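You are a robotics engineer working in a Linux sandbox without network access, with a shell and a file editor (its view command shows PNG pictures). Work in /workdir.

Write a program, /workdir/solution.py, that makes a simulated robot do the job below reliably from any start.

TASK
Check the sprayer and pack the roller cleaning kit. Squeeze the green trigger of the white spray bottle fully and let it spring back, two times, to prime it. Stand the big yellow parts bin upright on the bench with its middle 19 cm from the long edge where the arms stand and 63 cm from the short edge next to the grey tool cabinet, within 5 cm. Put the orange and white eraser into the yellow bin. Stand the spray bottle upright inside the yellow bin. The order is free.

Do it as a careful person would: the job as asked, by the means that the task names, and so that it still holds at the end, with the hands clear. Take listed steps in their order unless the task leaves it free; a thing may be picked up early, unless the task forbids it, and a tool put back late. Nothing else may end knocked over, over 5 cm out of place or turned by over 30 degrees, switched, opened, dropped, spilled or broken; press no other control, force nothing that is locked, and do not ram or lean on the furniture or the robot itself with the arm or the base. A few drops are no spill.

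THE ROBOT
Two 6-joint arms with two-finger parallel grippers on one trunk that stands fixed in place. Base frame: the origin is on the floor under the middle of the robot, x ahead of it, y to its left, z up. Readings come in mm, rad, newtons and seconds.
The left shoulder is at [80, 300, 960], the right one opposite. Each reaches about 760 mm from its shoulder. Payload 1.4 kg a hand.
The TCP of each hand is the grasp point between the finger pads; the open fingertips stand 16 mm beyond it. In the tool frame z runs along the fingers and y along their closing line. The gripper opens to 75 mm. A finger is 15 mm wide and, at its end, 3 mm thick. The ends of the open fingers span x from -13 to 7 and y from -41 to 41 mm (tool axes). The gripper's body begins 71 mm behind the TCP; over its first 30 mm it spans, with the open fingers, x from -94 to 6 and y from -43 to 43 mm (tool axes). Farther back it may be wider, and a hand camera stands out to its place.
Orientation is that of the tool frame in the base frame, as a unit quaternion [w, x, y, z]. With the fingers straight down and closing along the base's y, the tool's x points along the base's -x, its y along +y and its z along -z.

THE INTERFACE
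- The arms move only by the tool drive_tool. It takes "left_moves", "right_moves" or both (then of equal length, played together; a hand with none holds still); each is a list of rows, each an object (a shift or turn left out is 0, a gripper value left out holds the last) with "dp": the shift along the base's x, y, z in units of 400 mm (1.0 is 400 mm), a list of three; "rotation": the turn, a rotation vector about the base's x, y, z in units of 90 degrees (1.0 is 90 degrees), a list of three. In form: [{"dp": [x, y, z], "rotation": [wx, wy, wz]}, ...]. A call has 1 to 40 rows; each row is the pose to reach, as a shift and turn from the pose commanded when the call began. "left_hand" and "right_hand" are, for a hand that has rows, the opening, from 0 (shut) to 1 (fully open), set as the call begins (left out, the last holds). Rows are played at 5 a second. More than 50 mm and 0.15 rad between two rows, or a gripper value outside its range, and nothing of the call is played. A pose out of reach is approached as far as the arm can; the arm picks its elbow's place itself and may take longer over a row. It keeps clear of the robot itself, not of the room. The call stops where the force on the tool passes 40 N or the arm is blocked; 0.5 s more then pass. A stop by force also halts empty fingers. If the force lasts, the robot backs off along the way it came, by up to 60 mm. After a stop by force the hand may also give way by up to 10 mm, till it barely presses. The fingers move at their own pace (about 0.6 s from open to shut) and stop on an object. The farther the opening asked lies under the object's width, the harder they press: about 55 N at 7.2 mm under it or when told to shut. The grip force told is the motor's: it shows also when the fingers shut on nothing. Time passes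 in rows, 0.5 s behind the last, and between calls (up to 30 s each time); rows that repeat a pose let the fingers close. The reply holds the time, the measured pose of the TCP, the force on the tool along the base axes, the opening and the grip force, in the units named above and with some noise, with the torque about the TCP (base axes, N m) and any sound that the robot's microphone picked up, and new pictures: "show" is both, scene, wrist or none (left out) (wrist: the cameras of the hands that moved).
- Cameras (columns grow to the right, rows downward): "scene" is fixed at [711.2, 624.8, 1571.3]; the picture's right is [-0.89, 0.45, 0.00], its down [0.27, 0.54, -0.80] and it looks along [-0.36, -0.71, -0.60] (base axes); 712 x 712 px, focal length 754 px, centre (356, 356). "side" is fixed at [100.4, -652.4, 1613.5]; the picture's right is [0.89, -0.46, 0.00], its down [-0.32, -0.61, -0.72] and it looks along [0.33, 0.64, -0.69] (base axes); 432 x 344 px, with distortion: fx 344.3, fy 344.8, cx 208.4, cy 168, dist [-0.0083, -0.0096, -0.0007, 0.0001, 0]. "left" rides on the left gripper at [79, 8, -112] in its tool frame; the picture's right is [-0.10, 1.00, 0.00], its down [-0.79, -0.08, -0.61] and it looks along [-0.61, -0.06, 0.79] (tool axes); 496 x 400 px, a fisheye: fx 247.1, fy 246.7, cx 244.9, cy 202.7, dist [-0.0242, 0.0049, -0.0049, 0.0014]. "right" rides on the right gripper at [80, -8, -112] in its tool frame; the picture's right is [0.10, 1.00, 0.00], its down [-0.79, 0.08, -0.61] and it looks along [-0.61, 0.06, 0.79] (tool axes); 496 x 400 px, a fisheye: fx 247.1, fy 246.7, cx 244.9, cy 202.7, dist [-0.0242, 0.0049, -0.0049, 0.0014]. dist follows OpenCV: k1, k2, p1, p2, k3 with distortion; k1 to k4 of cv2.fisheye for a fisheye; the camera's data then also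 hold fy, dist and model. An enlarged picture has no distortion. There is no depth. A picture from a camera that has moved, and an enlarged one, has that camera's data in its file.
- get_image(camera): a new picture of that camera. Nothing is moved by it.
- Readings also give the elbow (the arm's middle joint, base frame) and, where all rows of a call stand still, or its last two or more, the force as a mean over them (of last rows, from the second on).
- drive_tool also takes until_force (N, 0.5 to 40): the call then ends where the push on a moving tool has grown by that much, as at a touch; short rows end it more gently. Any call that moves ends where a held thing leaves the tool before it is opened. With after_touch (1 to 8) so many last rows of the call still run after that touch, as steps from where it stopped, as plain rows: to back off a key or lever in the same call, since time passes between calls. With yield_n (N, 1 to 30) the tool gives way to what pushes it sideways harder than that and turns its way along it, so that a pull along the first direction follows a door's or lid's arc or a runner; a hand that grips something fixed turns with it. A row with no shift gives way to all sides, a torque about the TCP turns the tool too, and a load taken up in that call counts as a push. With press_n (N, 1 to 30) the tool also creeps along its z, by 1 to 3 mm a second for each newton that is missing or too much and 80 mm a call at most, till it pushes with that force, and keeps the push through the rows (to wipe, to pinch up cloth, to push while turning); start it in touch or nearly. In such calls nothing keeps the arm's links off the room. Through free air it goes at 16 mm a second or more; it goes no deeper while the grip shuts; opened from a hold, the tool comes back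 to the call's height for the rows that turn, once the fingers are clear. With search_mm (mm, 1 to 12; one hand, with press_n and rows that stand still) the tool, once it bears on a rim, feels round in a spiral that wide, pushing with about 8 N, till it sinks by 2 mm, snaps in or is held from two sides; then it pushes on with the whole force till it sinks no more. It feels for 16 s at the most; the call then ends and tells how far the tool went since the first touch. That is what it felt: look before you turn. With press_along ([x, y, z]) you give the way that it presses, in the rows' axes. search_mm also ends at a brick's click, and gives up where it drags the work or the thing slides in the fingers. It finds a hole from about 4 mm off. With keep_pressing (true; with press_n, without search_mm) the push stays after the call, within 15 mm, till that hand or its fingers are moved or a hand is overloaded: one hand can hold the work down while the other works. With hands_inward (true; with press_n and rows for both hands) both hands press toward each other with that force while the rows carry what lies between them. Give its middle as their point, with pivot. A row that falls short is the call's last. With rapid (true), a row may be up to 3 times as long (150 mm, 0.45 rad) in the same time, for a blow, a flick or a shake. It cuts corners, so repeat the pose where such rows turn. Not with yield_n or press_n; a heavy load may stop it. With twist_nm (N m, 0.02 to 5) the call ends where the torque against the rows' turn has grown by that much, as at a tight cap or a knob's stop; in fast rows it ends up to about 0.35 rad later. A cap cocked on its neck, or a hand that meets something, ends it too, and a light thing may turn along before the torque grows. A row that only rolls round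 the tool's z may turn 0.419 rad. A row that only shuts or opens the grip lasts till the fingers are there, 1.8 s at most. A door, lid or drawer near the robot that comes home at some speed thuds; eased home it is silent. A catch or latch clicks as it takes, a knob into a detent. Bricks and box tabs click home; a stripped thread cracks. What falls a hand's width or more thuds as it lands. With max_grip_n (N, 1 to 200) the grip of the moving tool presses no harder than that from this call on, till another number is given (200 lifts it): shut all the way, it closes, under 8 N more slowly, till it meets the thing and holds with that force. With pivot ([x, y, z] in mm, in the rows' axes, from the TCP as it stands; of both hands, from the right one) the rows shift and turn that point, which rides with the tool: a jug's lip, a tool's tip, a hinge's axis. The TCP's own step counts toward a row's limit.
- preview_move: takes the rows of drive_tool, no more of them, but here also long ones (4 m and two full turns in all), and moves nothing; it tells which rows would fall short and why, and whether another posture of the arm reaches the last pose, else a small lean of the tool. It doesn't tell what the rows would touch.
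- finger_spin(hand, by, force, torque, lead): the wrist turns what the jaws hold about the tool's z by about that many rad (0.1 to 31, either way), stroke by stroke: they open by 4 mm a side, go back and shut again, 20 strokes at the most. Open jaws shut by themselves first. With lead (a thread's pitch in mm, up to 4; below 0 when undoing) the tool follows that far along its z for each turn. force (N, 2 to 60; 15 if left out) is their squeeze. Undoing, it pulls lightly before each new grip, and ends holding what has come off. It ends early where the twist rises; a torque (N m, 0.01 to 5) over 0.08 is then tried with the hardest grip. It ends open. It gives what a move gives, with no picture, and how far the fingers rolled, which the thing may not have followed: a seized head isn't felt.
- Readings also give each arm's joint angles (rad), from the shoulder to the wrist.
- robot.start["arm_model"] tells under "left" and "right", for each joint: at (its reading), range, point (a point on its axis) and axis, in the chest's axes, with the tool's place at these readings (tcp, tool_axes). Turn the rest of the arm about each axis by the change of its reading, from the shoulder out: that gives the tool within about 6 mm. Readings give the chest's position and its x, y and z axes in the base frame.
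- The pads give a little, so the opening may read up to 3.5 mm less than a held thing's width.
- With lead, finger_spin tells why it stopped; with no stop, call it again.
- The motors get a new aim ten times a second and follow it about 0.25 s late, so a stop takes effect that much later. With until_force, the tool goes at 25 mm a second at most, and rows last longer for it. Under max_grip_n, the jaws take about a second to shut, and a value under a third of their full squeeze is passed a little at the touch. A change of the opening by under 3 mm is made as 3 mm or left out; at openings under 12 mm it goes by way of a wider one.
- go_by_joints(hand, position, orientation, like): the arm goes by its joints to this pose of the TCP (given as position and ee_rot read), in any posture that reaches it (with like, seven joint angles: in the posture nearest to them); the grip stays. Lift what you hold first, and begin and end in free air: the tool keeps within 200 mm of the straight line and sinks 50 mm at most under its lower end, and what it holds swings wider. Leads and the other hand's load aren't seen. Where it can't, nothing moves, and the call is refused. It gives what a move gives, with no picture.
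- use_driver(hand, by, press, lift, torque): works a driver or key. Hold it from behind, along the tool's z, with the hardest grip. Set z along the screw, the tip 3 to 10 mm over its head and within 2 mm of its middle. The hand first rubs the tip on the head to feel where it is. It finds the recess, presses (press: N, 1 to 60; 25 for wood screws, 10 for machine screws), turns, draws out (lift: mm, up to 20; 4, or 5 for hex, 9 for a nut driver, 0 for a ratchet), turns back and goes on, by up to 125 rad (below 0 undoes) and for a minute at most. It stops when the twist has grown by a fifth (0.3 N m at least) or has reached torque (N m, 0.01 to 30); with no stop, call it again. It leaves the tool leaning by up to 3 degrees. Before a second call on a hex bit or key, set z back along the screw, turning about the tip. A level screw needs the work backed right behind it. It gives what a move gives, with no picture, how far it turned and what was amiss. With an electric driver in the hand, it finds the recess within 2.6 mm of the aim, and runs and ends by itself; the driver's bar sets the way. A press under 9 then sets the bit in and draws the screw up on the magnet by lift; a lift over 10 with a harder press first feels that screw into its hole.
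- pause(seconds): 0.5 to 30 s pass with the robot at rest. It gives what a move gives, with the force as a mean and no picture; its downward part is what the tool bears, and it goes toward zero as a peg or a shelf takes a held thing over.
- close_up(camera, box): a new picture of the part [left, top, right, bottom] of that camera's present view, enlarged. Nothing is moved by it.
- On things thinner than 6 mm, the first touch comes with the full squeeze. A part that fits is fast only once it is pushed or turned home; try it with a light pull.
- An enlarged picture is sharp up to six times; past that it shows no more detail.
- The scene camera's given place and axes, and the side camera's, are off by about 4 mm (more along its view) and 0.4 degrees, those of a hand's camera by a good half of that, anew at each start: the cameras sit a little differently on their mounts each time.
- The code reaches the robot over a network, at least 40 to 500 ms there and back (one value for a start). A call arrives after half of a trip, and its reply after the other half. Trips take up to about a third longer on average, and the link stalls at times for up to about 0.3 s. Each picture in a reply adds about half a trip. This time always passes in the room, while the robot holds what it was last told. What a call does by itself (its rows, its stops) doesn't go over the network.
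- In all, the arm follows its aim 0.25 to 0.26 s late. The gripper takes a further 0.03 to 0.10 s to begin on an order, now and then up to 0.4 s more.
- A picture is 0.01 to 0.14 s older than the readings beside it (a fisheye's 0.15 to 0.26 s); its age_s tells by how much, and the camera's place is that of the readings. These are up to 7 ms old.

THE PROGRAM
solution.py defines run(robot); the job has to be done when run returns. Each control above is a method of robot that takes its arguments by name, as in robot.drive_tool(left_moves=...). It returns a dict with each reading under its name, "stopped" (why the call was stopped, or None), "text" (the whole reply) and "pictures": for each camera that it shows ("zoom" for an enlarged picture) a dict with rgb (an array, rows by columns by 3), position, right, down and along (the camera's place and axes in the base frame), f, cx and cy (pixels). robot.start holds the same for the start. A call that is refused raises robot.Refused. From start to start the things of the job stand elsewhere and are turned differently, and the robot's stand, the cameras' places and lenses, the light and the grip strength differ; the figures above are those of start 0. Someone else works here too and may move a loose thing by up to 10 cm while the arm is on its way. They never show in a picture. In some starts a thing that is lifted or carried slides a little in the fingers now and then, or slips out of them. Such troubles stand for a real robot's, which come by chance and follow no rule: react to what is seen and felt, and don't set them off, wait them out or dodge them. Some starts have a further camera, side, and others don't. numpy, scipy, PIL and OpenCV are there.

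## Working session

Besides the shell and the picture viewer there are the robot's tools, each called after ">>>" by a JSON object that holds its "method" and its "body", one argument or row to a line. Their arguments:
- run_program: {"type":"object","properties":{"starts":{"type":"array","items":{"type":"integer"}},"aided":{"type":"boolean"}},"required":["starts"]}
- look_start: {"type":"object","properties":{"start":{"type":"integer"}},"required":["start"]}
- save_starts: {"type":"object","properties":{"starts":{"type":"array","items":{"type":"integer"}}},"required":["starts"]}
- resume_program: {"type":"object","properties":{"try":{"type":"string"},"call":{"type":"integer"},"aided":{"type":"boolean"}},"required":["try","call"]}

Start 0 reads:
time_s: 0.0
left_position: [307.3, 297.9, 884.6]
left_ee_rot: [0.004, 0.004, 1.0, -0.004]
left_contact_force: [-0.1, -0.3, 0.4]
left_moment: [0.0, -0.01, 0.03]
left_opening: 75.0
left_gripper_force: 0.0
left_joint angles: [0.005, 0.138, 0.0, 2.065, 0.93, 1.564, -0.003]
left_elbow: [116.1, 299.9, 1221.9]
right_position: [291.8, -377.2, 884.5]
right_ee_rot: [0.0, 0.0, 1.0, -0.004]
right_contact_force: [-0.5, 0.7, -0.6]
right_moment: [-0.01, 0.0, 0.01]
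right_opening: 75.0
right_gripper_force: 0.0
right_joint angles: [-0.269, 0.126, 0.0, 2.079, 0.934, 1.578, -0.269]
right_elbow: [111.1, -313.9, 1222.1]
chest position: [-0.1, -0.1, 960.1]
chest axes: [[1.0, 0.0, 0.0], [0.0, 1.0, 0.0], [0.0, 0.0, 1.0]]
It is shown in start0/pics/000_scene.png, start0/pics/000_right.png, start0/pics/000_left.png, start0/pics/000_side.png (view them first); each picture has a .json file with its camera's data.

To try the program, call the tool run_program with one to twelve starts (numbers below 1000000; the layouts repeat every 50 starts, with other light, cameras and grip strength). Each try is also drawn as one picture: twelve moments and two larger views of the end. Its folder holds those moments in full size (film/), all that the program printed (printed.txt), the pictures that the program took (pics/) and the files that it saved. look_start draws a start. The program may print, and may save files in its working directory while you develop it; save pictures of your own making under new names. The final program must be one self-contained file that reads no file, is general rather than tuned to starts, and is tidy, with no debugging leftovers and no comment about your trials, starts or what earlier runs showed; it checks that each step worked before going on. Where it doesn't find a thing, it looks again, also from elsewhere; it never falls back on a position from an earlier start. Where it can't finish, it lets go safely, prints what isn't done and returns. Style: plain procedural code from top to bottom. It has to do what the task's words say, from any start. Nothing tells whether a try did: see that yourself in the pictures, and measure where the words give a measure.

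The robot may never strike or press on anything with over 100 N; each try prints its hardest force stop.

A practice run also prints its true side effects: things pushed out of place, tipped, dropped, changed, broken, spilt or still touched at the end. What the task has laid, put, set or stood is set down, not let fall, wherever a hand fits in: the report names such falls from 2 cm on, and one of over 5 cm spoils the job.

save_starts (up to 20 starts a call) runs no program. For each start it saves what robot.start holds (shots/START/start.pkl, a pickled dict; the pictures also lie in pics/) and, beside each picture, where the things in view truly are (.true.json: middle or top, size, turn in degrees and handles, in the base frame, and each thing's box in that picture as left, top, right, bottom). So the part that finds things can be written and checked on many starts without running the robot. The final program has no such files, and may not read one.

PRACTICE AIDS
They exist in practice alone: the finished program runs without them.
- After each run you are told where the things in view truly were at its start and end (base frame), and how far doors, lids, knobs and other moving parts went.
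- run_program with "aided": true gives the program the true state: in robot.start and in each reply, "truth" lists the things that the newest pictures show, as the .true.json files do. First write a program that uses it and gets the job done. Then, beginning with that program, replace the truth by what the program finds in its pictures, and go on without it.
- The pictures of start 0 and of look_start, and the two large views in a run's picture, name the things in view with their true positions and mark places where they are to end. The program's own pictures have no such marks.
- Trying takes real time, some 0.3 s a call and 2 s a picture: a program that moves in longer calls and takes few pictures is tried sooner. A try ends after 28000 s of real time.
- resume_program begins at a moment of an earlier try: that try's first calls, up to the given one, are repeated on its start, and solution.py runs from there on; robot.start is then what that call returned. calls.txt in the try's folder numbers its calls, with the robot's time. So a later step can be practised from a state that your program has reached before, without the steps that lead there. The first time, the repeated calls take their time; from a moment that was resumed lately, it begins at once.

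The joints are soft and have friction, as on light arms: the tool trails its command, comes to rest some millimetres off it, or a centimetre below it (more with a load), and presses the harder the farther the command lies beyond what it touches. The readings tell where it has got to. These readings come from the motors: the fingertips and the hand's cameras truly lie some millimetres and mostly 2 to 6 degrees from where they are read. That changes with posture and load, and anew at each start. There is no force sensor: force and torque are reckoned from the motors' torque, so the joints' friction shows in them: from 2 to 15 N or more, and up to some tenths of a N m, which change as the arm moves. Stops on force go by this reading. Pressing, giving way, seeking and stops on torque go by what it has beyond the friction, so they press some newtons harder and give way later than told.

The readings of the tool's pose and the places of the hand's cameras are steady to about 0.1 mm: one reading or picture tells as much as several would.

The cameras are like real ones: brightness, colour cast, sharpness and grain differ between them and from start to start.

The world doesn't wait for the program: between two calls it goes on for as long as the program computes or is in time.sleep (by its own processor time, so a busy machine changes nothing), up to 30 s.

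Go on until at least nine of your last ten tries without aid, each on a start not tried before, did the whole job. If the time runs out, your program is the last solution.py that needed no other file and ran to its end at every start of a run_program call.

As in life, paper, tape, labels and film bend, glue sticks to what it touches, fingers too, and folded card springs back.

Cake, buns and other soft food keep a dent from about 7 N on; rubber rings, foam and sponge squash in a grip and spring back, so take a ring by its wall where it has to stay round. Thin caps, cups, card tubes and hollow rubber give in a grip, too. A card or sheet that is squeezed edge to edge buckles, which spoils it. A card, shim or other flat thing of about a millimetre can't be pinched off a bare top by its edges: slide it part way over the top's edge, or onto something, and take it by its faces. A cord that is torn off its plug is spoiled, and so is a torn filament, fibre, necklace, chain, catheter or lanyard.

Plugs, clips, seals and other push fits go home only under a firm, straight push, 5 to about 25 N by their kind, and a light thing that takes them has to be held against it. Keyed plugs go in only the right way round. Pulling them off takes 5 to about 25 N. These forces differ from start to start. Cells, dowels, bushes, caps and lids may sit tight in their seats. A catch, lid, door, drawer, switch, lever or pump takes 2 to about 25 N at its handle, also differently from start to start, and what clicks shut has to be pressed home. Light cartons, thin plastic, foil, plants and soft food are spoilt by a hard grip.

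```bash
cd /workdir; ls -laR . | head -50; cat start0/pics/*.json; nproc; free -g; python3 -c "import numpy, scipy, cv2, PIL; print(numpy.__version__, scipy.__version__, cv2.__version__, PIL.__version__)"; pip list 2>/dev/null
```

```text
.:
total 16
drwxr-xr-x  4 agent agent 4096 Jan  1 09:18 .
drwxr-xr-x 22 root  root  4096 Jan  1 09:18 ..
drwxr-xr-x  2 agent agent 4096 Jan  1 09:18 pics
drwxr-xr-x  3 agent agent 4096 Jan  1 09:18 start0

./pics:
total 8
drwxr-xr-x 2 agent agent 4096 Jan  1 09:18 .
drwxr-xr-x 4 agent agent 4096 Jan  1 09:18 ..

./start0:
total 12
drwxr-xr-x 3 agent agent 4096 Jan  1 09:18 .
drwxr-xr-x 4 agent agent 4096 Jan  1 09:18 ..
drwxr-xr-x 2 agent agent 4096 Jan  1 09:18 pics

./start0/pics:
total 1492
drwxr-xr-x 2 agent agent   4096 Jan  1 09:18 .
drwxr-xr-x 3 agent agent   4096 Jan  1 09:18 ..
-rw-r--r-- 1 agent agent    272 Jan  1  1970 000_left.json
-rw-r--r-- 1 agent agent 277129 Jan  1  1970 000_left.png
-rw-r--r-- 1 agent agent    272 Jan  1  1970 000_right.json
-rw-r--r-- 1 agent agent 225249 Jan  1  1970 000_right.png
-rw-r--r-- 1 agent agent    192 Jan  1  1970 000_scene.json
-rw-r--r-- 1 agent agent 757246 Jan  1  1970 000_scene.png
-rw-r--r-- 1 agent agent    277 Jan  1  1970 000_side.json
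-rw-r--r-- 1 agent agent 240228 Jan  1  1970 000_side.png
{"position": [226.9, 306.9, 996.2], "right": [0.1067, 0.9943, -0.0055], "down": [0.7812, -0.0804, 0.619], "along": [0.615, -0.0703, -0.7854], "f": 247.1, "cx": 244.9, "cy": 202.7, "fy": 246.7, "dist": [-0.0242, 0.0049, -0.0049, 0.0014], "model": "fisheye", "age_s": 0.238}{"position": [212.5, -383.5, 996.9], "right": [-0.0967, 0.9953, -0.0062], "down": [0.7865, 0.0803, 0.6124], "along": [0.61, 0.0543, -0.7906], "f": 247.1, "cx": 244.9, "cy": 202.7, "fy": 246.7, "dist": [-0.0242, 0.0049, -0.0049, 0.0014], "model": "fisheye", "age_s": 0.226}{"position": [711.2, 624.8, 1571.3], "right": [-0.893, 0.45, 0.0], "down": [0.2711, 0.538, -0.7982], "along": [-0.3592, -0.7128, -0.6024], "f": 754.1, "cx": 356.0, "cy": 356.0, "age_s": 0.082}{"position": [100.4, -652.4, 1613.5], "right": [0.8875, -0.4608, 0.0], "down": [-0.3181, -0.6127, -0.7235], "along": [0.3334, 0.6421, -0.6903], "f": 344.3, "cx": 208.4, "cy": 168.0, "fy": 344.8, "dist": [-0.0083, -0.0096, -0.0007, 0.0001, 0], "model": "radial", "age_s": 0.077}2
               total        used        free      shared  buff/cache   available
Mem:               3           0           3           0           0           3
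Swap:              0           0           0
2.3.5 1.16.1 4.12.0 12.3.0
```

View /workdir/start0/pics/000_scene.png

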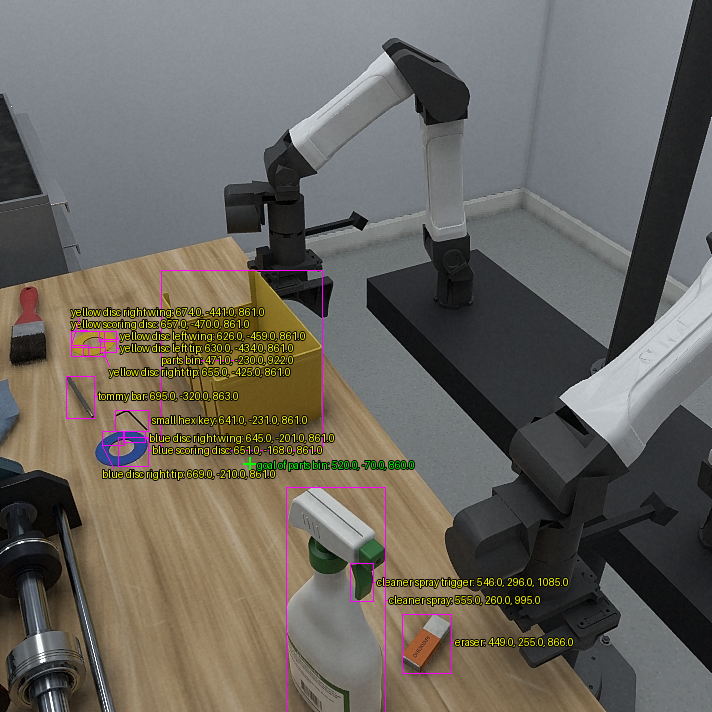

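View /workdir/start0/pics/000_right.png

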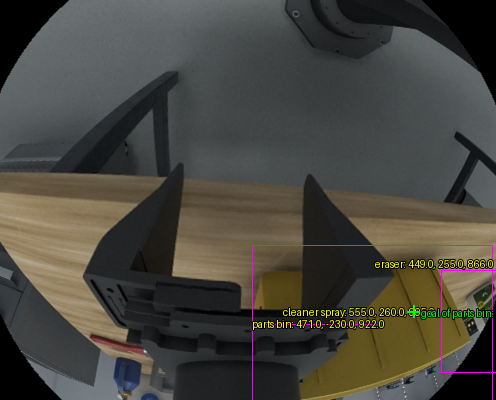

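View /workdir/start0/pics/000_left.png

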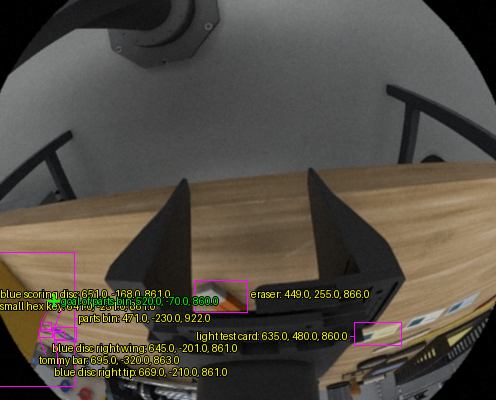

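View /workdir/start0/pics/000_side.png

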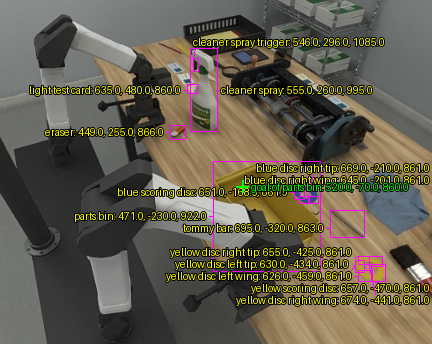

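>>> {"method": "save_starts", "body": {
  "starts": [0,1,2,3,4,5,6,7,8,9,10,11,12,13,14,15,16,17,18,19]
}}

```text
shots/0: start.pkl, pics/000_scene.true.json, pics/000_right.true.json, pics/000_left.true.json, pics/000_side.true.json
shots/1: start.pkl, pics/000_scene.true.json, pics/000_right.true.json, pics/000_left.true.json, pics/000_side.true.json
shots/2: start.pkl, pics/000_scene.true.json, pics/000_right.true.json, pics/000_left.true.json, pics/000_side.true.json
shots/3: start.pkl, pics/000_scene.true.json, pics/000_right.true.json, pics/000_left.true.json, pics/000_side.true.json
shots/4: start.pkl, pics/000_scene.true.json, pics/000_right.true.json, pics/000_left.true.json, pics/000_side.true.json
shots/5: start.pkl, pics/000_scene.true.json, pics/000_right.true.json, pics/000_left.true.json, pics/000_side.true.json
shots/6: start.pkl, pics/000_scene.true.json, pics/000_right.true.json, pics/000_left.true.json, pics/000_side.true.json
shots/7: start.pkl, pics/000_scene.true.json, pics/000_right.true.json, pics/000_left.true.json, pics/000_side.true.json
shots/8: start.pkl, pics/000_scene.true.json, pics/000_right.true.json, pics/000_left.true.json, pics/000_side.true.json
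shots/9: start.pkl, pics/000_scene.true.json, pics/000_right.true.json, pics/000_left.true.json, pics/000_side.true.json
shots/10: start.pkl, pics/000_scene.true.json, pics/000_right.true.json, pics/000_left.true.json, pics/000_side.true.json
shots/11: start.pkl, pics/000_scene.true.json, pics/000_right.true.json, pics/000_left.true.json, pics/000_side.true.json
shots/12: start.pkl, pics/000_scene.true.json, pics/000_right.true.json, pics/000_left.true.json, pics/000_side.true.json
shots/13: start.pkl, pics/000_scene.true.json, pics/000_right.true.json, pics/000_left.true.json, pics/000_side.true.json
shots/14: start.pkl, pics/000_scene.true.json, pics/000_right.true.json, pics/000_left.true.json, pics/000_side.true.json
shots/15: start.pkl, pics/000_scene.true.json, pics/000_right.true.json, pics/000_left.true.json, pics/000_side.true.json
shots/16: start.pkl, pics/000_scene.true.json, pics/000_right.true.json, pics/000_left.true.json, pics/000_side.true.json
shots/17: start.pkl, pics/000_scene.true.json, pics/000_right.true.json, pics/000_left.true.json, pics/000_side.true.json
shots/18: start.pkl, pics/000_scene.true.json, pics/000_right.true.json, pics/000_left.true.json, pics/000_side.true.json
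shots/19: start.pkl, pics/000_scene.true.json, pics/000_right.true.json, pics/000_left.true.json, pics/000_side.true.json
```

>>> {"method": "look_start", "body": {
  "start": 1
}}

```text
time_s: 0.0
left_position: [397.1, 303.4, 885.2]
left_ee_rot: [0.001, 0.0, 1.0, 0.003]
left_contact_force: [-0.7, 0.7, -1.0]
left_moment: [0.0, 0.01, -0.01]
left_opening: 75.1
left_gripper_force: 0.1
left_joint angles: [-0.005, 0.466, 0.0, 1.628, 1.047, 1.578, -0.005]
left_elbow: [197.9, 300.9, 1196.0]
right_position: [306.3, -302.1, 884.5]
right_ee_rot: [0.002, -0.001, 1.0, -0.002]
right_contact_force: [-0.2, -0.5, -0.3]
right_moment: [-0.01, 0.02, 0.02]
right_opening: 75.1
right_gripper_force: 0.1
right_joint angles: [-0.003, 0.14, 0.0, 2.065, 0.934, 1.576, -0.005]
right_elbow: [117.0, -300.0, 1221.0]
chest position: [-0.1, 0.1, 959.9]
chest axes: [[1.0, 0.0, 0.0], [0.0, 1.0, 0.0], [0.0, 0.0, 1.0]]
pictures: runs/002_start1/pics/000_scene.png, runs/002_start1/pics/000_right.png, runs/002_start1/pics/000_left.png, runs/002_start1/pics/000_side.png
```

```bash
cd /workdir; ls shots/0 shots/0/pics; cat shots/0/pics/000_scene.true.json; echo; python3 -c "
import pickle
d=pickle.load(open('shots/0/start.pkl','rb'))
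for k,v in d.items():
    if k=='pictures':
        for c,p in v.items(): print(c,{a:(b if a!='rgb' else b.shape) for a,b in p.items()})
    else: print(k,repr(v))
"
```

```text
shots/0:
pics
start.pkl

shots/0/pics:
000_left.json
000_left.png
000_left.true.json
000_right.json
000_right.png
000_right.true.json
000_scene.json
000_scene.png
000_scene.true.json
000_side.json
000_side.png
000_side.true.json
{"time_s": 0.0, "things": [{"name": "cleaner spray trigger", "centre": [546.0, 296.0, 1085.0], "handles": [[544.0, 302.0, 1080.0]], "moves": "turns", "axis": [-0.97, -0.26, 0.0], "pivot": [547.0, 292.0, 1108.0], "now": -0.0, "shut_open": [0.0, 20.0], "box": [350, 563, 373, 601]}, {"name": "parts bin", "centre": [471.0, -230.0, 922.0], "size": [150.0, 235.0, 125.0], "yaw": 2.0, "tilt": 0, "foot_top_z": [860.0, 985.0], "handles": [[475.0, -344.0, 925.0]], "box": [161, 270, 322, 450]}, {"name": "workbench front strip", "top": [460.0, 150.0, 860.0], "size": [1600.0, 240.0], "yaw": -90.0}, {"name": "eraser", "centre": [449.0, 255.0, 866.0], "size": [62.0, 22.0, 12.0], "yaw": -153.0, "tilt": 0, "foot_top_z": [860.0, 872.0], "box": [402, 614, 451, 673]}, {"name": "cleaner spray", "centre": [555.0, 260.0, 995.0], "size": [111.0, 58.0, 270.0], "yaw": -75.0, "tilt": 0, "foot_top_z": [860.0, 1130.0], "box": [286, 487, 385, 712]}, {"name": "yellow disc left tip", "centre": [630.0, -434.0, 861.0], "moves": "turns", "axis": [0.0, 0.0, 1.0], "pivot": [633.0, -447.0, 861.0], "now": -0.0, "shut_open": [0.0, 50.0], "box": [100, 339, 116, 352]}, {"name": "yellow disc left wing", "centre": [626.0, -459.0, 861.0], "moves": "turns", "axis": [0.0, 0.0, 1.0], "pivot": [639.0, -463.0, 861.0], "now": -0.0, "shut_open": [0.0, 50.0], "box": [99, 331, 116, 341]}, {"name": "yellow disc right tip", "centre":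 [655.0, -425.0, 861.0], "moves": "turns", "axis": [0.0, 0.0, -1.0], "pivot": [661.0, -437.0, 861.0], "now": -0.0, "shut_open": [0.0, 50.0], "box": [83, 347, 105, 356]}, {"name": "small hex key", "centre": [641.0, -231.0, 861.0], "size": [57.0, 20.0, 3.0], "yaw": -75.0, "tilt": 0, "foot_top_z": [860.0, 862.0], "box": [115, 410, 148, 431]}, {"name": "light test card", "centre": [635.0, 480.0, 860.0], "corners": [[662.0, 437.0, 860.0], [656.0, 527.0, 860.0], [608.0, 523.0, 860.0], [614.0, 433.0, 860.0]], "top_z": 860.0, "own_corners": [[608.0, 523.0, 860.0], [614.0, 433.0, 860.0], [662.0, 437.0, 860.0], [656.0, 527.0, 860.0]], "lies_open": 1.0}, {"name": "yellow scoring disc", "centre": [657.0, -470.0, 861.0], "size": [26.0, 60.0, 2.0], "yaw": 110.0, "tilt": 0, "foot_top_z": [860.0, 862.0], "box": [71, 331, 104, 347]}, {"name": "yellow disc right wing", "centre": [674.0, -441.0, 861.0], "moves": "turns", "axis": [0.0, 0.0, -1.0], "pivot": [667.0, -453.0, 861.0], "now": -0.0, "shut_open": [0.0, 50.0], "box": [71, 345, 88, 356]}, {"name": "blue disc right wing", "centre": [645.0, -201.0, 861.0], "moves": "turns", "axis": [0.0, 0.0, -1.0], "pivot": [648.0, -188.0, 861.0], "now": -0.0, "shut_open": [0.0, 50.0], "box": [123, 431, 145, 442]}, {"name": "tommy bar", "centre": [695.0, -320.0, 863.0], "size": [7.0, 6.0, 110.0], "yaw": 8.0, "tilt": 90, "foot_top_z": [858.0, 867.0], "box": [66, 376, 94, 418]}, {"name": "blue disc right tip", "centre": [669.0, -210.0, 861.0], "moves": "turns", "axis": [0.0, 0.0, -1.0], "pivot": [659.0, -201.0, 861.0], "now": -0.0, "shut_open": [0.0, 50.0], "box": [102, 431, 124, 445]}, {"name": "blue scoring disc", "centre": [651.0, -168.0, 861.0], "size": [26.0, 60.0, 2.0], "yaw": -50.0, "tilt": 0, "foot_top_z": [860.0, 862.0], "box": [118, 437, 148,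 466]}]}
stopped None
text 'time_s: 0.0\nleft_position: [307.3, 297.9, 884.6]\nleft_ee_rot: [0.004, 0.004, 1.0, -0.004]\nleft_contact_force: [-0.1, -0.3, 0.4]\nleft_moment: [0.0, -0.01, 0.03]\nleft_opening: 75.0\nleft_gripper_force: 0.0\nleft_joint angles: [0.005, 0.138, 0.0, 2.065, 0.93, 1.564, -0.003]\nleft_elbow: [116.1, 299.9, 1221.9]\nright_position: [291.8, -377.2, 884.5]\nright_ee_rot: [0.0, 0.0, 1.0, -0.004]\nright_contact_force: [-0.5, 0.7, -0.6]\nright_moment: [-0.01, 0.0, 0.01]\nright_opening: 75.0\nright_gripper_force: 0.0\nright_joint angles: [-0.269, 0.126, 0.0, 2.079, 0.934, 1.578, -0.269]\nright_elbow: [111.1, -313.9, 1222.1]\nchest position: [-0.1, -0.1, 960.1]\nchest axes: [[1.0, 0.0, 0.0], [0.0, 1.0, 0.0], [0.0, 0.0, 1.0]]'
time_s 0.0
left_position [307.3, 297.9, 884.6]
left_ee_rot [0.004, 0.004, 1.0, -0.004]
left_contact_force [-0.1, -0.3, 0.4]
left_moment [0.0, -0.01, 0.03]
left_opening 75.0
left_gripper_force 0.0
left_joint angles [0.005, 0.138, 0.0, 2.065, 0.93, 1.564, -0.003]
left_elbow [116.1, 299.9, 1221.9]
right_position [291.8, -377.2, 884.5]
right_ee_rot [0.0, 0.0, 1.0, -0.004]
right_contact_force [-0.5, 0.7, -0.6]
right_moment [-0.01, 0.0, 0.01]
right_opening 75.0
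right_gripper_force 0.0
right_joint angles [-0.269, 0.126, 0.0, 2.079, 0.934, 1.578, -0.269]
right_elbow [111.1, -313.9, 1222.1]
chest position [-0.1, -0.1, 960.1]
chest axes [[1.0, 0.0, 0.0], [0.0, 1.0, 0.0], [0.0, 0.0, 1.0]]
scene {'position': array([ 711.2,  624.8, 1571.3]), 'right': array([-0.893,  0.45 ,  0.   ]), 'down': array([ 0.2711,  0.538 , -0.7982]), 'along': array([-0.3592, -0.7128, -0.6024]), 'f': 754.1, 'cx': 356.0, 'cy': 356.0, 'age_s': 0.082, 'rgb': (712, 712, 3)}
right {'position': array([ 212.5, -383.5,  996.9]), 'right': array([-0.0967,  0.9953, -0.0062]), 'down': array([0.7865, 0.0803, 0.6124]), 'along': array([ 0.61  ,  0.0543, -0.7906]), 'f': 247.1, 'cx': 244.9, 'cy': 202.7, 'fy': 246.7, 'dist': array([-0.0242,  0.0049, -0.0049,  0.0014]), 'model': 'fisheye', 'age_s': 0.226, 'rgb': (400, 496, 3)}
left {'position': array([226.9, 306.9, 996.2]), 'right': array([ 0.1067,  0.9943, -0.0055]), 'down': array([ 0.7812, -0.0804,  0.619 ]), 'along': array([ 0.615 , -0.0703, -0.7854]), 'f': 247.1, 'cx': 244.9, 'cy': 202.7, 'fy': 246.7, 'dist': array([-0.0242,  0.0049, -0.0049,  0.0014]), 'model': 'fisheye', 'age_s': 0.238, 'rgb': (400, 496, 3)}
side {'position': array([ 100.4, -652.4, 1613.5]), 'right': array([ 0.8875, -0.4608,  0.    ]), 'down': array([-0.3181, -0.6127, -0.7235]), 'along': array([ 0.3334,  0.6421, -0.6903]), 'f': 344.3, 'cx': 208.4, 'cy': 168.0, 'fy': 344.8, 'dist': array([-0.0083, -0.0096, -0.0007,  0.0001,  0.    ]), 'model': 'radial', 'age_s': 0.077, 'rgb': (344, 432, 3)}
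arm_model {'left': {'at': [0.00489, 0.13736, 0.0, 2.06525, 0.93113, 1.56434, -0.00401], 'range': [[-2.58309, 3.01942], [-1.53589, 2.05949], [0.0, 0.0], [0.03491, 3.05433], [-1.53589, 1.53589], [0.03491, 3.10669], [-2.05949, 2.05949]], 'point': [[60.0, 300.0, -40.9], [80.0, 299.9, 0.0], [80.0, 299.9, 0.0], [116.1, 299.7, 261.5], [349.3, 298.5, 165.3], [389.4, 298.4, 91.6], [350.2, 298.3, 56.0]], 'axis': [[0.0, 0.0, -1.0], [0.005, 1.0, 0.0], [0.0, 0.0, 0.0], [0.005, 1.0, 0.0], [0.005, 1.0, 0.0], [1.0, -0.005, 0.0081], [-0.008, 0.0065, 0.9999]], 'slides': [False, False, False, False, False, False, False], 'tcp': [307.2, 297.9, -75.4], 'tool_axes': [[-0.9999, 0.0089, -0.0081], [0.009, 0.9999, -0.0064], [0.008, -0.0065, -0.9999]]}, 'right': {'at': [-0.2693, 0.12636, 0.0, 2.07939, 0.9334, 1.5769, -0.26861], 'range': [[-2.58309, 3.01942], [-1.53589, 2.05949], [0.0, 0.0], [0.03491, 3.05433], [-1.53589, 1.53589], [0.03491, 3.10669], [-2.05949, 2.05949]], 'point': [[60.0, -300.0, -40.9], [79.3, -305.3, 0.0], [79.3, -305.3, 0.0], [111.4, -314.1, 261.9], [335.8, -376.1, 164.9], [374.1, -386.7, 91.0], [336.0, -376.4, 55.6]], 'axis': [[0.0, 0.0, 1.0], [0.266, 0.964, 0.0], [0.0, 0.0, 0.0], [0.266, 0.964, 0.0], [0.266, 0.964, 0.0], [-0.964, 0.266, -0.0025], [0.0008, -0.0066, -1.0]], 'slides': [False, False, False, False, False, False, False], 'tcp': [292.1, -377.2, -75.4], 'tool_axes': [[-1.0, 0.0006, -0.0008], [0.0006, 1.0, -0.0066], [0.0008, -0.0066, -1.0]]}}
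```

```bash
cd /workdir; cat > mont.py <<'E'
import sys,cv2,numpy as np
def mont(files,out,cols,scale=1.0):
    ims=[cv2.imread(f) for f in files]
    ims=[i for i in ims if i is not None]
    h=max(i.shape[0] for i in ims); w=max(i.shape[1] for i in ims)
    rows=(len(ims)+cols-1)//cols
    M=np.zeros((rows*h,cols*w,3),np.uint8)
    for k,i in enumerate(ims):
        M[k//cols*h:k//cols*h+i.shape[0],k%cols*w:k%cols*w+i.shape[1]]=i
    if scale!=1: M=cv2.resize(M,None,fx=scale,fy=scale,interpolation=cv2.INTER_AREA if scale<1 else cv2.INTER_CUBIC)
    cv2.imwrite(out,M)
if __name__=='__main__':
    mont(sys.argv[4:],sys.argv[1],int(sys.argv[2]),float(sys.argv[3]))
E
mkdir -p v; python3 mont.py v/a.png 3 0.8 shots/{0,1,2,3,4,5}/pics/000_scene.png;  python3 mont.py v/b.png 4 0.6 shots/{6,7,8,9,10,11,12,13,14,15,16,17}/pics/000_scene.png
```

```text
(no output)
```

View /workdir/v/a.png

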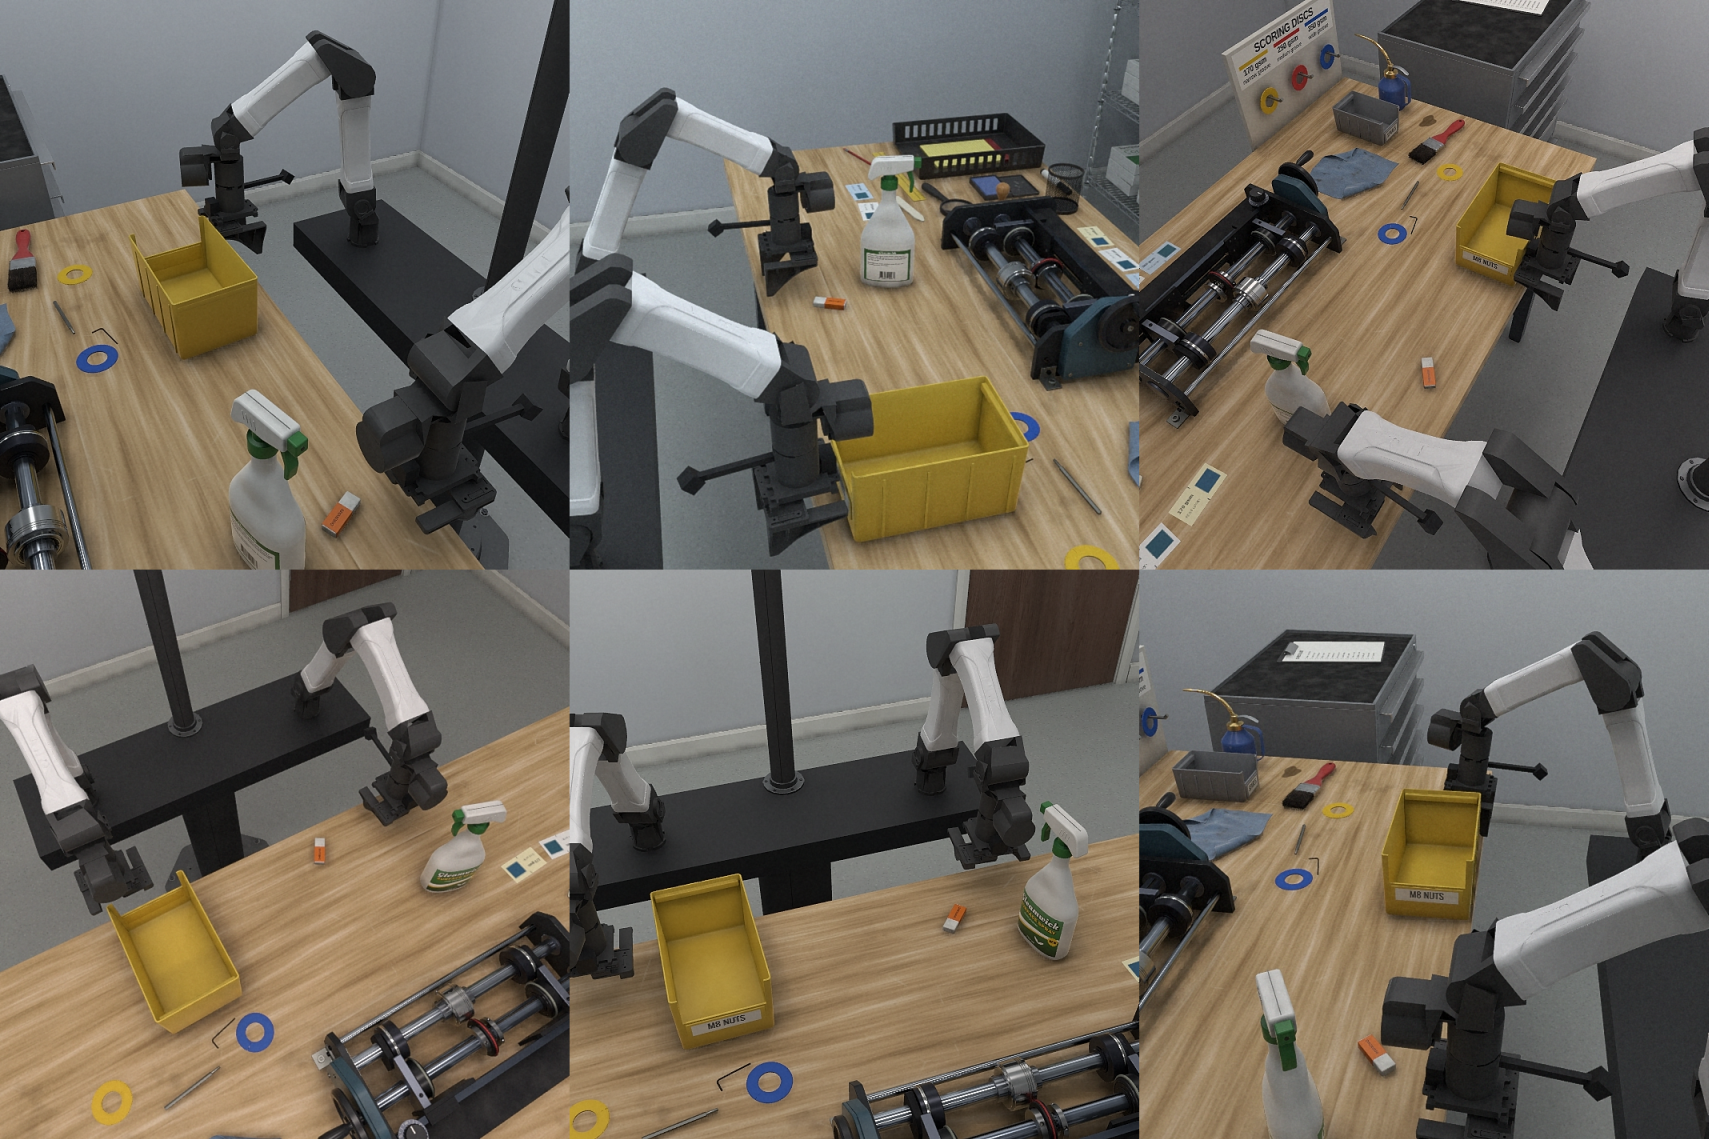

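View /workdir/v/b.png

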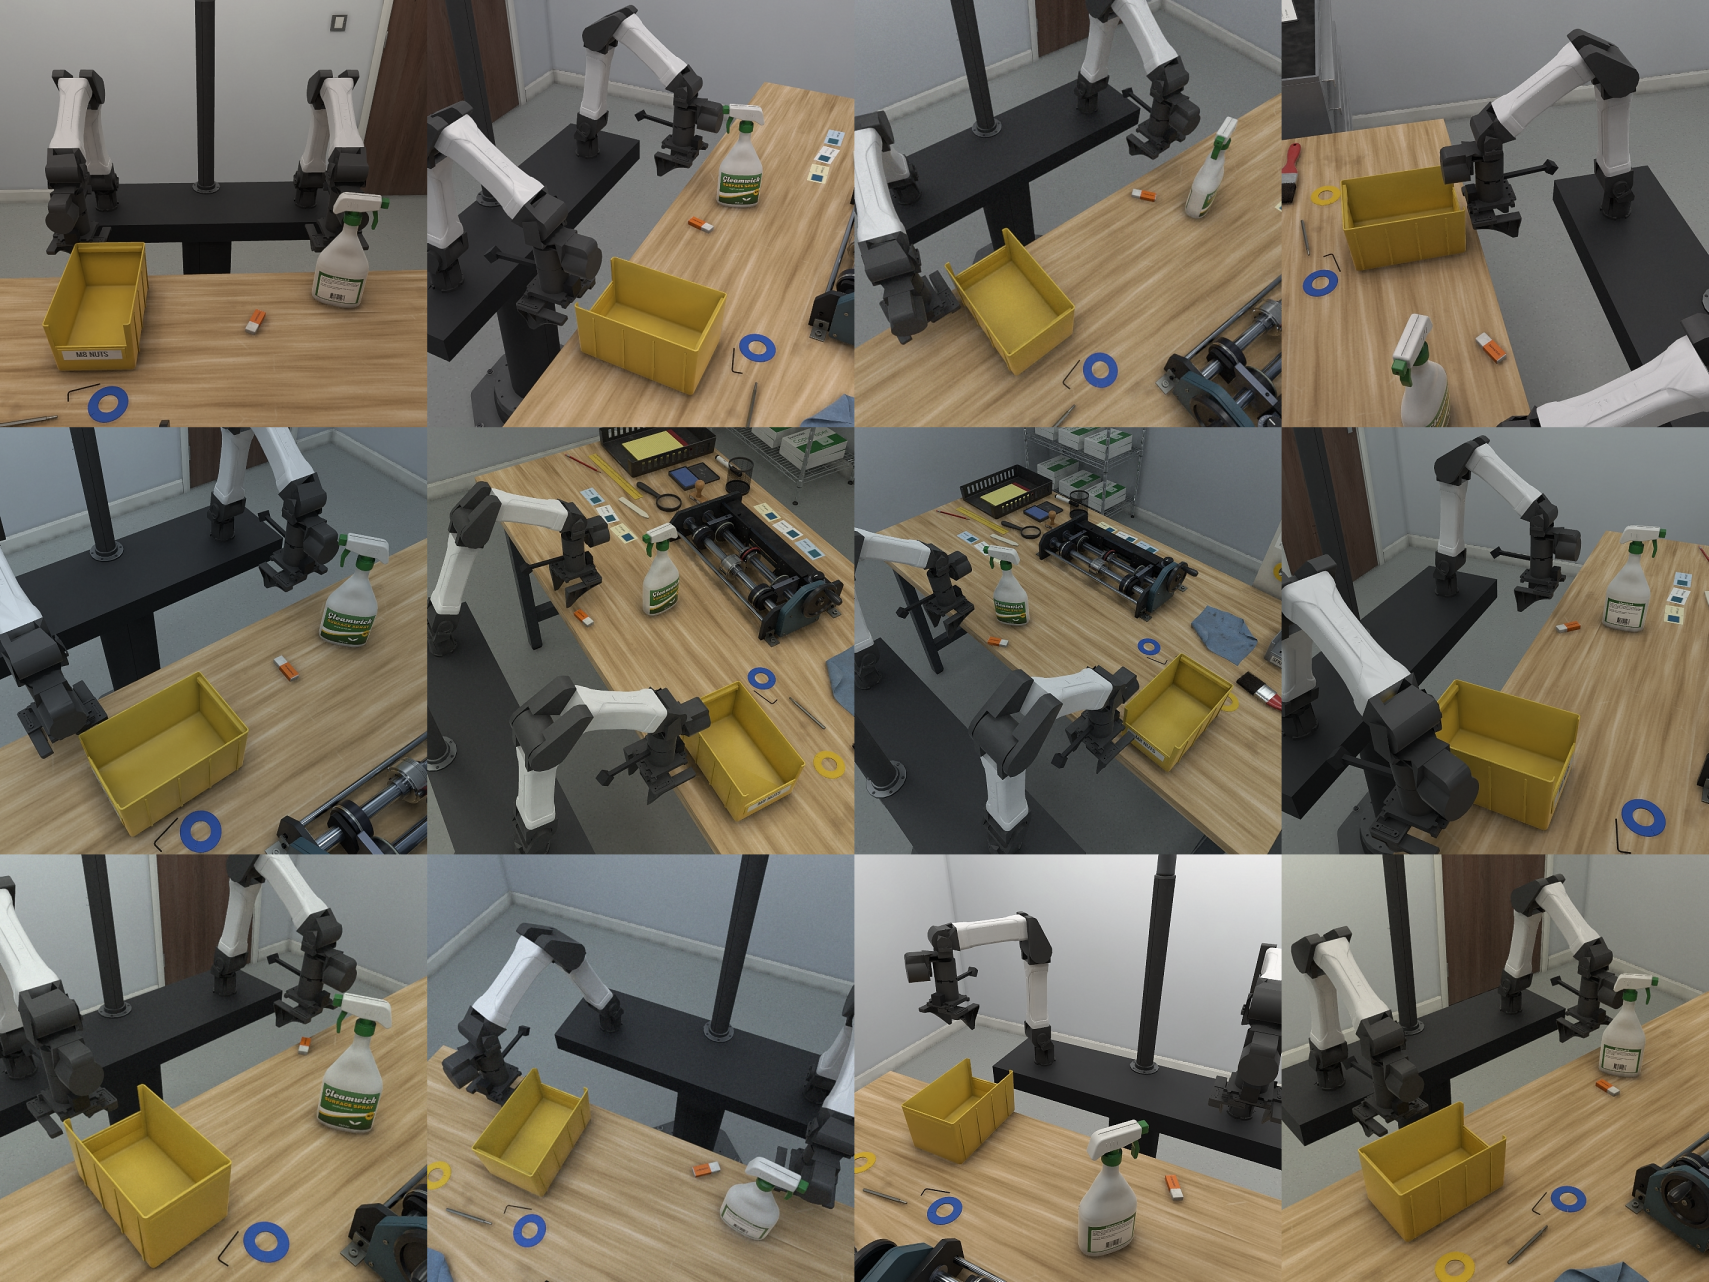

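```bash
cd /workdir; cat > tab.py <<'E'
import json,glob,pickle,sys,os
import numpy as np
for s in sorted(int(x) for x in os.listdir('shots')):
    T={}
    for f in glob.glob(f'shots/{s}/pics/*.true.json'):
        for t in json.load(open(f))['things']: T[t['name']]=t
    d=pickle.load(open(f'shots/{s}/start.pkl','rb'))
    g=lambda n:(T[n]['centre'],T[n].get('yaw'),T[n].get('size')) if n in T else None
    w=T.get('workbench front strip')
    print(s,'bin',g('parts bin'),'er',g('eraser'),'spr',g('cleaner spray'))
    print('    bench',w and (w['top'],w['yaw']),'cam',d['pictures']['scene']['position'],round(d['pictures']['scene']['f']),d['pictures']['scene']['rgb'].shape[:2],'side' in d['pictures'] and d['pictures']['side']['position'],'L',d['left_position'],'R',d['right_position'])
E
python3 tab.py
```

```text
0 bin ([471.0, -230.0, 922.0], 2.0, [150.0, 235.0, 125.0]) er ([449.0, 255.0, 866.0], -153.0, [62.0, 22.0, 12.0]) spr ([555.0, 260.0, 995.0], -75.0, [111.0, 58.0, 270.0])
    bench ([460.0, 150.0, 860.0], -90.0) cam [ 711.2  624.8 1571.3] 754 (712, 712) [ 100.4 -652.4 1613.5] L [307.3, 297.9, 884.6] R [291.8, -377.2, 884.5]
1 bin ([530.0, -270.0, 922.0], -90.0, [150.0, 235.0, 125.0]) er ([505.0, 219.0, 866.0], 156.0, [62.0, 22.0, 12.0]) spr ([638.0, 279.0, 995.0], 163.0, [111.0, 58.0, 270.0])
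    bench ([510.0, 150.0, 860.0], -90.0) cam [  250.  -1012.   1700.7] 978 (712, 712) [   78.2 -1766.4  2160.3] L [397.1, 303.4, 885.2] R [306.3, -302.1, 884.5]
2 bin ([475.0, -340.0, 922.0], -178.0, [150.0, 235.0, 125.0]) er ([460.0, 48.0, 866.0], -55.0, [62.0, 22.0, 12.0]) spr ([610.0, 236.0, 995.0], 8.0, [111.0, 58.0, 270.0])
    bench ([510.0, 100.0, 860.0], -90.0) cam [ 239.4  472.3 1750.9] 648 (712, 712) [ 193.6 -606.  1755.7] L [396.9, 300.4, 885.0] R [300.3, -246.0, 884.5]
3 bin ([532.0, -249.0, 922.0], -89.0, [150.0, 235.0, 125.0]) er ([447.0, 109.0, 866.0], 149.0, [62.0, 22.0, 12.0]) spr ([631.0, 304.0, 995.0], 74.0, [111.0, 58.0, 270.0])
    bench ([510.0, 150.0, 860.0], -90.0) cam [ 886.5 -215.3 1797. ] 621 (712, 712) [ 109.5  407.9 1797.1] L [398.3, 297.1, 885.1] R [305.7, -298.7, 884.0]
4 bin ([459.0, -229.0, 922.0], 91.0, [150.0, 235.0, 125.0]) er ([444.0, 199.0, 866.0], -43.0, [62.0, 22.0, 12.0]) spr ([528.0, 327.0, 995.0], 13.0, [111.0, 58.0, 270.0])
    bench ([460.0, 150.0, 860.0], -90.0) cam [1304.8 -240.  1896.3] 978 (712, 712) [ 686.9 -502.  1774. ] L [308.4, 297.8, 886.4] R [378.9, -406.8, 885.6]
5 bin ([459.0, -223.0, 922.0], -179.0, [150.0, 235.0, 125.0]) er ([480.0, 196.0, 866.0], 134.0, [62.0, 22.0, 12.0]) spr ([536.0, 350.0, 995.0], -60.0, [111.0, 58.0, 270.0])
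    bench ([510.0, 150.0, 860.0], -90.0) cam [ 334.4  773.  1567.8] 831 (712, 712) [1173.1   66.4 1567.9] L [306.3, 301.1, 885.8] R [375.3, -407.9, 885.5]
6 bin ([532.0, -217.0, 922.0], 89.0, [150.0, 235.0, 125.0]) er ([541.0, 91.0, 866.0], -29.0, [62.0, 22.0, 12.0]) spr ([473.0, 281.0, 995.0], -108.0, [111.0, 58.0, 270.0])
    bench ([510.0, 150.0, 860.0], -90.0) cam [1160.5  -19.7 1538.5] 711 (712, 712) [1122.6 -747.5 1709.7] L [306.5, 299.9, 884.9] R [306.0, -300.3, 884.5]
7 bin ([530.0, -270.0, 922.0], -90.0, [150.0, 235.0, 125.0]) er ([481.0, 117.0, 866.0], -13.0, [62.0, 22.0, 12.0]) spr ([525.0, 254.0, 995.0], 24.0, [111.0, 58.0, 270.0])
    bench ([510.0, 150.0, 860.0], -90.0) cam [ 843.2 -952.4 1737.3] 978 (712, 712) [ 1145.2 -1648.8  2220.8] L [306.7, 301.3, 885.6] R [305.7, -300.4, 884.4]
8 bin ([511.0, -257.0, 922.0], -89.0, [150.0, 235.0, 125.0]) er ([437.0, 190.0, 866.0], -143.0, [62.0, 22.0, 12.0]) spr ([543.0, 283.0, 995.0], 111.0, [111.0, 58.0, 270.0])
    bench ([510.0, 150.0, 860.0], -90.0) cam [ 899.1 -398.5 1720.4] 718 (712, 712) [ 257.3 -624.4 1720.4] L [306.5, 299.5, 885.8] R [379.9, -410.1, 885.7]
9 bin ([530.0, -320.0, 922.0], -90.0, [150.0, 235.0, 125.0]) er ([418.0, -7.0, 866.0], -63.0, [62.0, 22.0, 12.0]) spr ([547.0, 111.0, 995.0], -117.0, [111.0, 58.0, 270.0])
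    bench ([510.0, 100.0, 860.0], -90.0) cam [ 533.8  541.5 1741.1] 941 (712, 712) [ -47.1  656.8 1998.3] L [398.4, 302.6, 885.6] R [307.1, -300.1, 884.3]
10 bin ([589.0, -173.0, 922.0], 1.0, [150.0, 235.0, 125.0]) er ([528.0, 146.0, 866.0], 177.0, [62.0, 22.0, 12.0]) spr ([523.0, 309.0, 995.0], 43.0, [111.0, 58.0, 270.0])
    bench ([510.0, 150.0, 860.0], -90.0) cam [ 966.2 -334.1 1669.6] 804 (712, 712) [  99.  -462.2 1664.6] L [306.7, 300.1, 885.8] R [398.3, -296.9, 885.3]
11 bin ([517.0, -347.0, 922.0], -1.0, [150.0, 235.0, 125.0]) er ([418.0, 209.0, 866.0], -78.0, [62.0, 22.0, 12.0]) spr ([622.0, 154.0, 995.0], 8.0, [111.0, 58.0, 270.0])
    bench ([510.0, 150.0, 860.0], -90.0) cam [  23.6 -804.3 2008.8] 978 (712, 712) [ 586.9 -651.5 1748.4] L [397.8, 300.9, 885.1] R [307.3, -300.4, 884.7]
12 bin ([535.0, -384.0, 922.0], -90.0, [150.0, 235.0, 125.0]) er ([402.0, 151.0, 866.0], -60.0, [62.0, 22.0, 12.0]) spr ([501.0, 200.0, 995.0], -56.0, [111.0, 58.0, 270.0])
    bench ([510.0, 150.0, 860.0], -90.0) cam [ -28.1 -562.8 1738.7] 652 (712, 712) [ -433.  -1017.4  2185. ] L [306.6, 302.3, 885.2] R [305.9, -300.5, 884.6]
13 bin ([466.0, -251.0, 922.0], 90.0, [150.0, 235.0, 125.0]) er ([444.0, 248.0, 866.0], -136.0, [62.0, 22.0, 12.0]) spr ([571.0, 320.0, 995.0], -175.0, [111.0, 58.0, 270.0])
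    bench ([510.0, 100.0, 860.0], -90.0) cam [ 687.3 -745.1 1529.3] 782 (712, 712) [1482.8  -57.3 1703.1] L [305.3, 300.0, 888.0] R [382.3, -412.4, 888.1]
14 bin ([530.0, -270.0, 922.0], -90.0, [150.0, 235.0, 125.0]) er ([404.0, 253.0, 866.0], -56.0, [62.0, 22.0, 12.0]) spr ([624.0, 115.0, 995.0], 32.0, [111.0, 58.0, 270.0])
    bench ([510.0, 150.0, 860.0], -90.0) cam [ 986.2 -518.6 1501.1] 786 (712, 712) [1477.5   47.2 1668.9] L [308.3, 300.2, 885.8] R [302.8, -300.5, 884.6]
15 bin ([480.0, -270.0, 922.0], -90.0, [150.0, 235.0, 125.0]) er ([382.0, 110.0, 866.0], 128.0, [62.0, 22.0, 12.0]) spr ([459.0, 223.0, 995.0], -98.0, [111.0, 58.0, 270.0])
    bench ([460.0, 150.0, 860.0], -90.0) cam [ 821.1  150.1 1794.6] 712 (712, 712) [ 345.8  565.2 1691. ] L [306.2, 300.5, 885.6] R [378.0, -408.6, 885.3]
16 bin ([439.0, -310.0, 922.0], -89.0, [150.0, 235.0, 125.0]) er ([403.0, 211.0, 866.0], 31.0, [62.0, 22.0, 12.0]) spr ([580.0, 132.0, 995.0], -43.0, [111.0, 58.0, 270.0])
    bench ([460.0, 150.0, 860.0], -90.0) cam [1042.8  291.3 1540.5] 683 (712, 712) [ 922.6 -989.2 1720.9] L [305.9, 301.8, 1033.4] R [234.7, -460.5, 1034.3]
17 bin ([533.0, -318.0, 922.0], 179.0, [150.0, 235.0, 125.0]) er ([526.0, 201.0, 866.0], -3.0, [62.0, 22.0, 12.0]) spr ([494.0, 288.0, 995.0], -146.0, [111.0, 58.0, 270.0])
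    bench ([510.0, 200.0, 860.0], -90.0) cam [1233.1 -763.7 1707.9] 978 (712, 712) [  97.4 -995.6 1823.3] L [308.4, 302.3, 885.2] R [307.1, -301.4, 884.6]
18 bin ([574.0, -292.0, 922.0], -3.0, [150.0, 235.0, 125.0]) er ([404.0, 122.0, 866.0], -4.0, [62.0, 22.0, 12.0]) spr ([595.0, 301.0, 995.0], 132.0, [111.0, 58.0, 270.0])
    bench ([510.0, 200.0, 860.0], -90.0) cam [ -64.3 -715.3 2051.1] 978 (712, 712) [ 727.  -516.7 1800.9] L [396.6, 297.4, 887.5] R [394.8, -298.0, 886.2]
19 bin ([530.0, -243.0, 922.0], 0.0, [150.0, 235.0, 125.0]) er ([382.0, 279.0, 866.0], 138.0, [62.0, 22.0, 12.0]) spr ([500.0, 319.0, 995.0], -161.0, [111.0, 58.0, 270.0])
    bench ([460.0, 200.0, 860.0], -90.0) cam [ 924.  -551.9 1522.4] 749 (712, 712) [1.4597e+03 1.4000e+00 1.6916e+03] L [303.6, 302.2, 887.2] R [307.7, -300.9, 884.7]
```

```bash
cd /workdir; cat > solution.py <<'E'
import numpy as np, pickle
def proj(p,P):
    d=np.array(P)-p['position']
    return np.array([p['cx']+p['f']*(d@p['right'])/(d@p['along']), p['cy']+p['f']*(d@p['down'])/(d@p['along'])]), d@p['along']
def run(robot):
    s=robot.start
    print(s['truth'] if isinstance(s['truth'],dict) else s['truth'][:2])
    T={t['name']:t for t in s['truth']}
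    out={'truth':T}
    for cam in ['scene','side']:
        if cam not in s['pictures']: continue
        p=s['pictures'][cam]
        c=np.array(T['cleaner spray']['centre'])
        for nm,P,r in [('head',c+[0,0,90],75),('bottle',c,160),('bin',T['parts bin']['centre'],170)]:
            if cam=='side' and nm!='head': continue
            u,d=proj(p,P); h=p['f']*r/d
            try:
                z=robot.close_up(camera=cam,box=[int(u[0]-h),int(u[1]-h),int(u[0]+h),int(u[1]+h)])
                out[cam+nm]=z['pictures']['zoom']
                print(cam,nm,int(2*h),z['time_s'] if 'time_s' in z else None,{k:(v if k!='rgb' else v.shape) for k,v in z['pictures']['zoom'].items()},list(z.keys()),z['text'])
            except robot.Refused as e: print('refused',e)
    pickle.dump(out,open('z.pkl','wb'))
E
```

```text
(no output)
```

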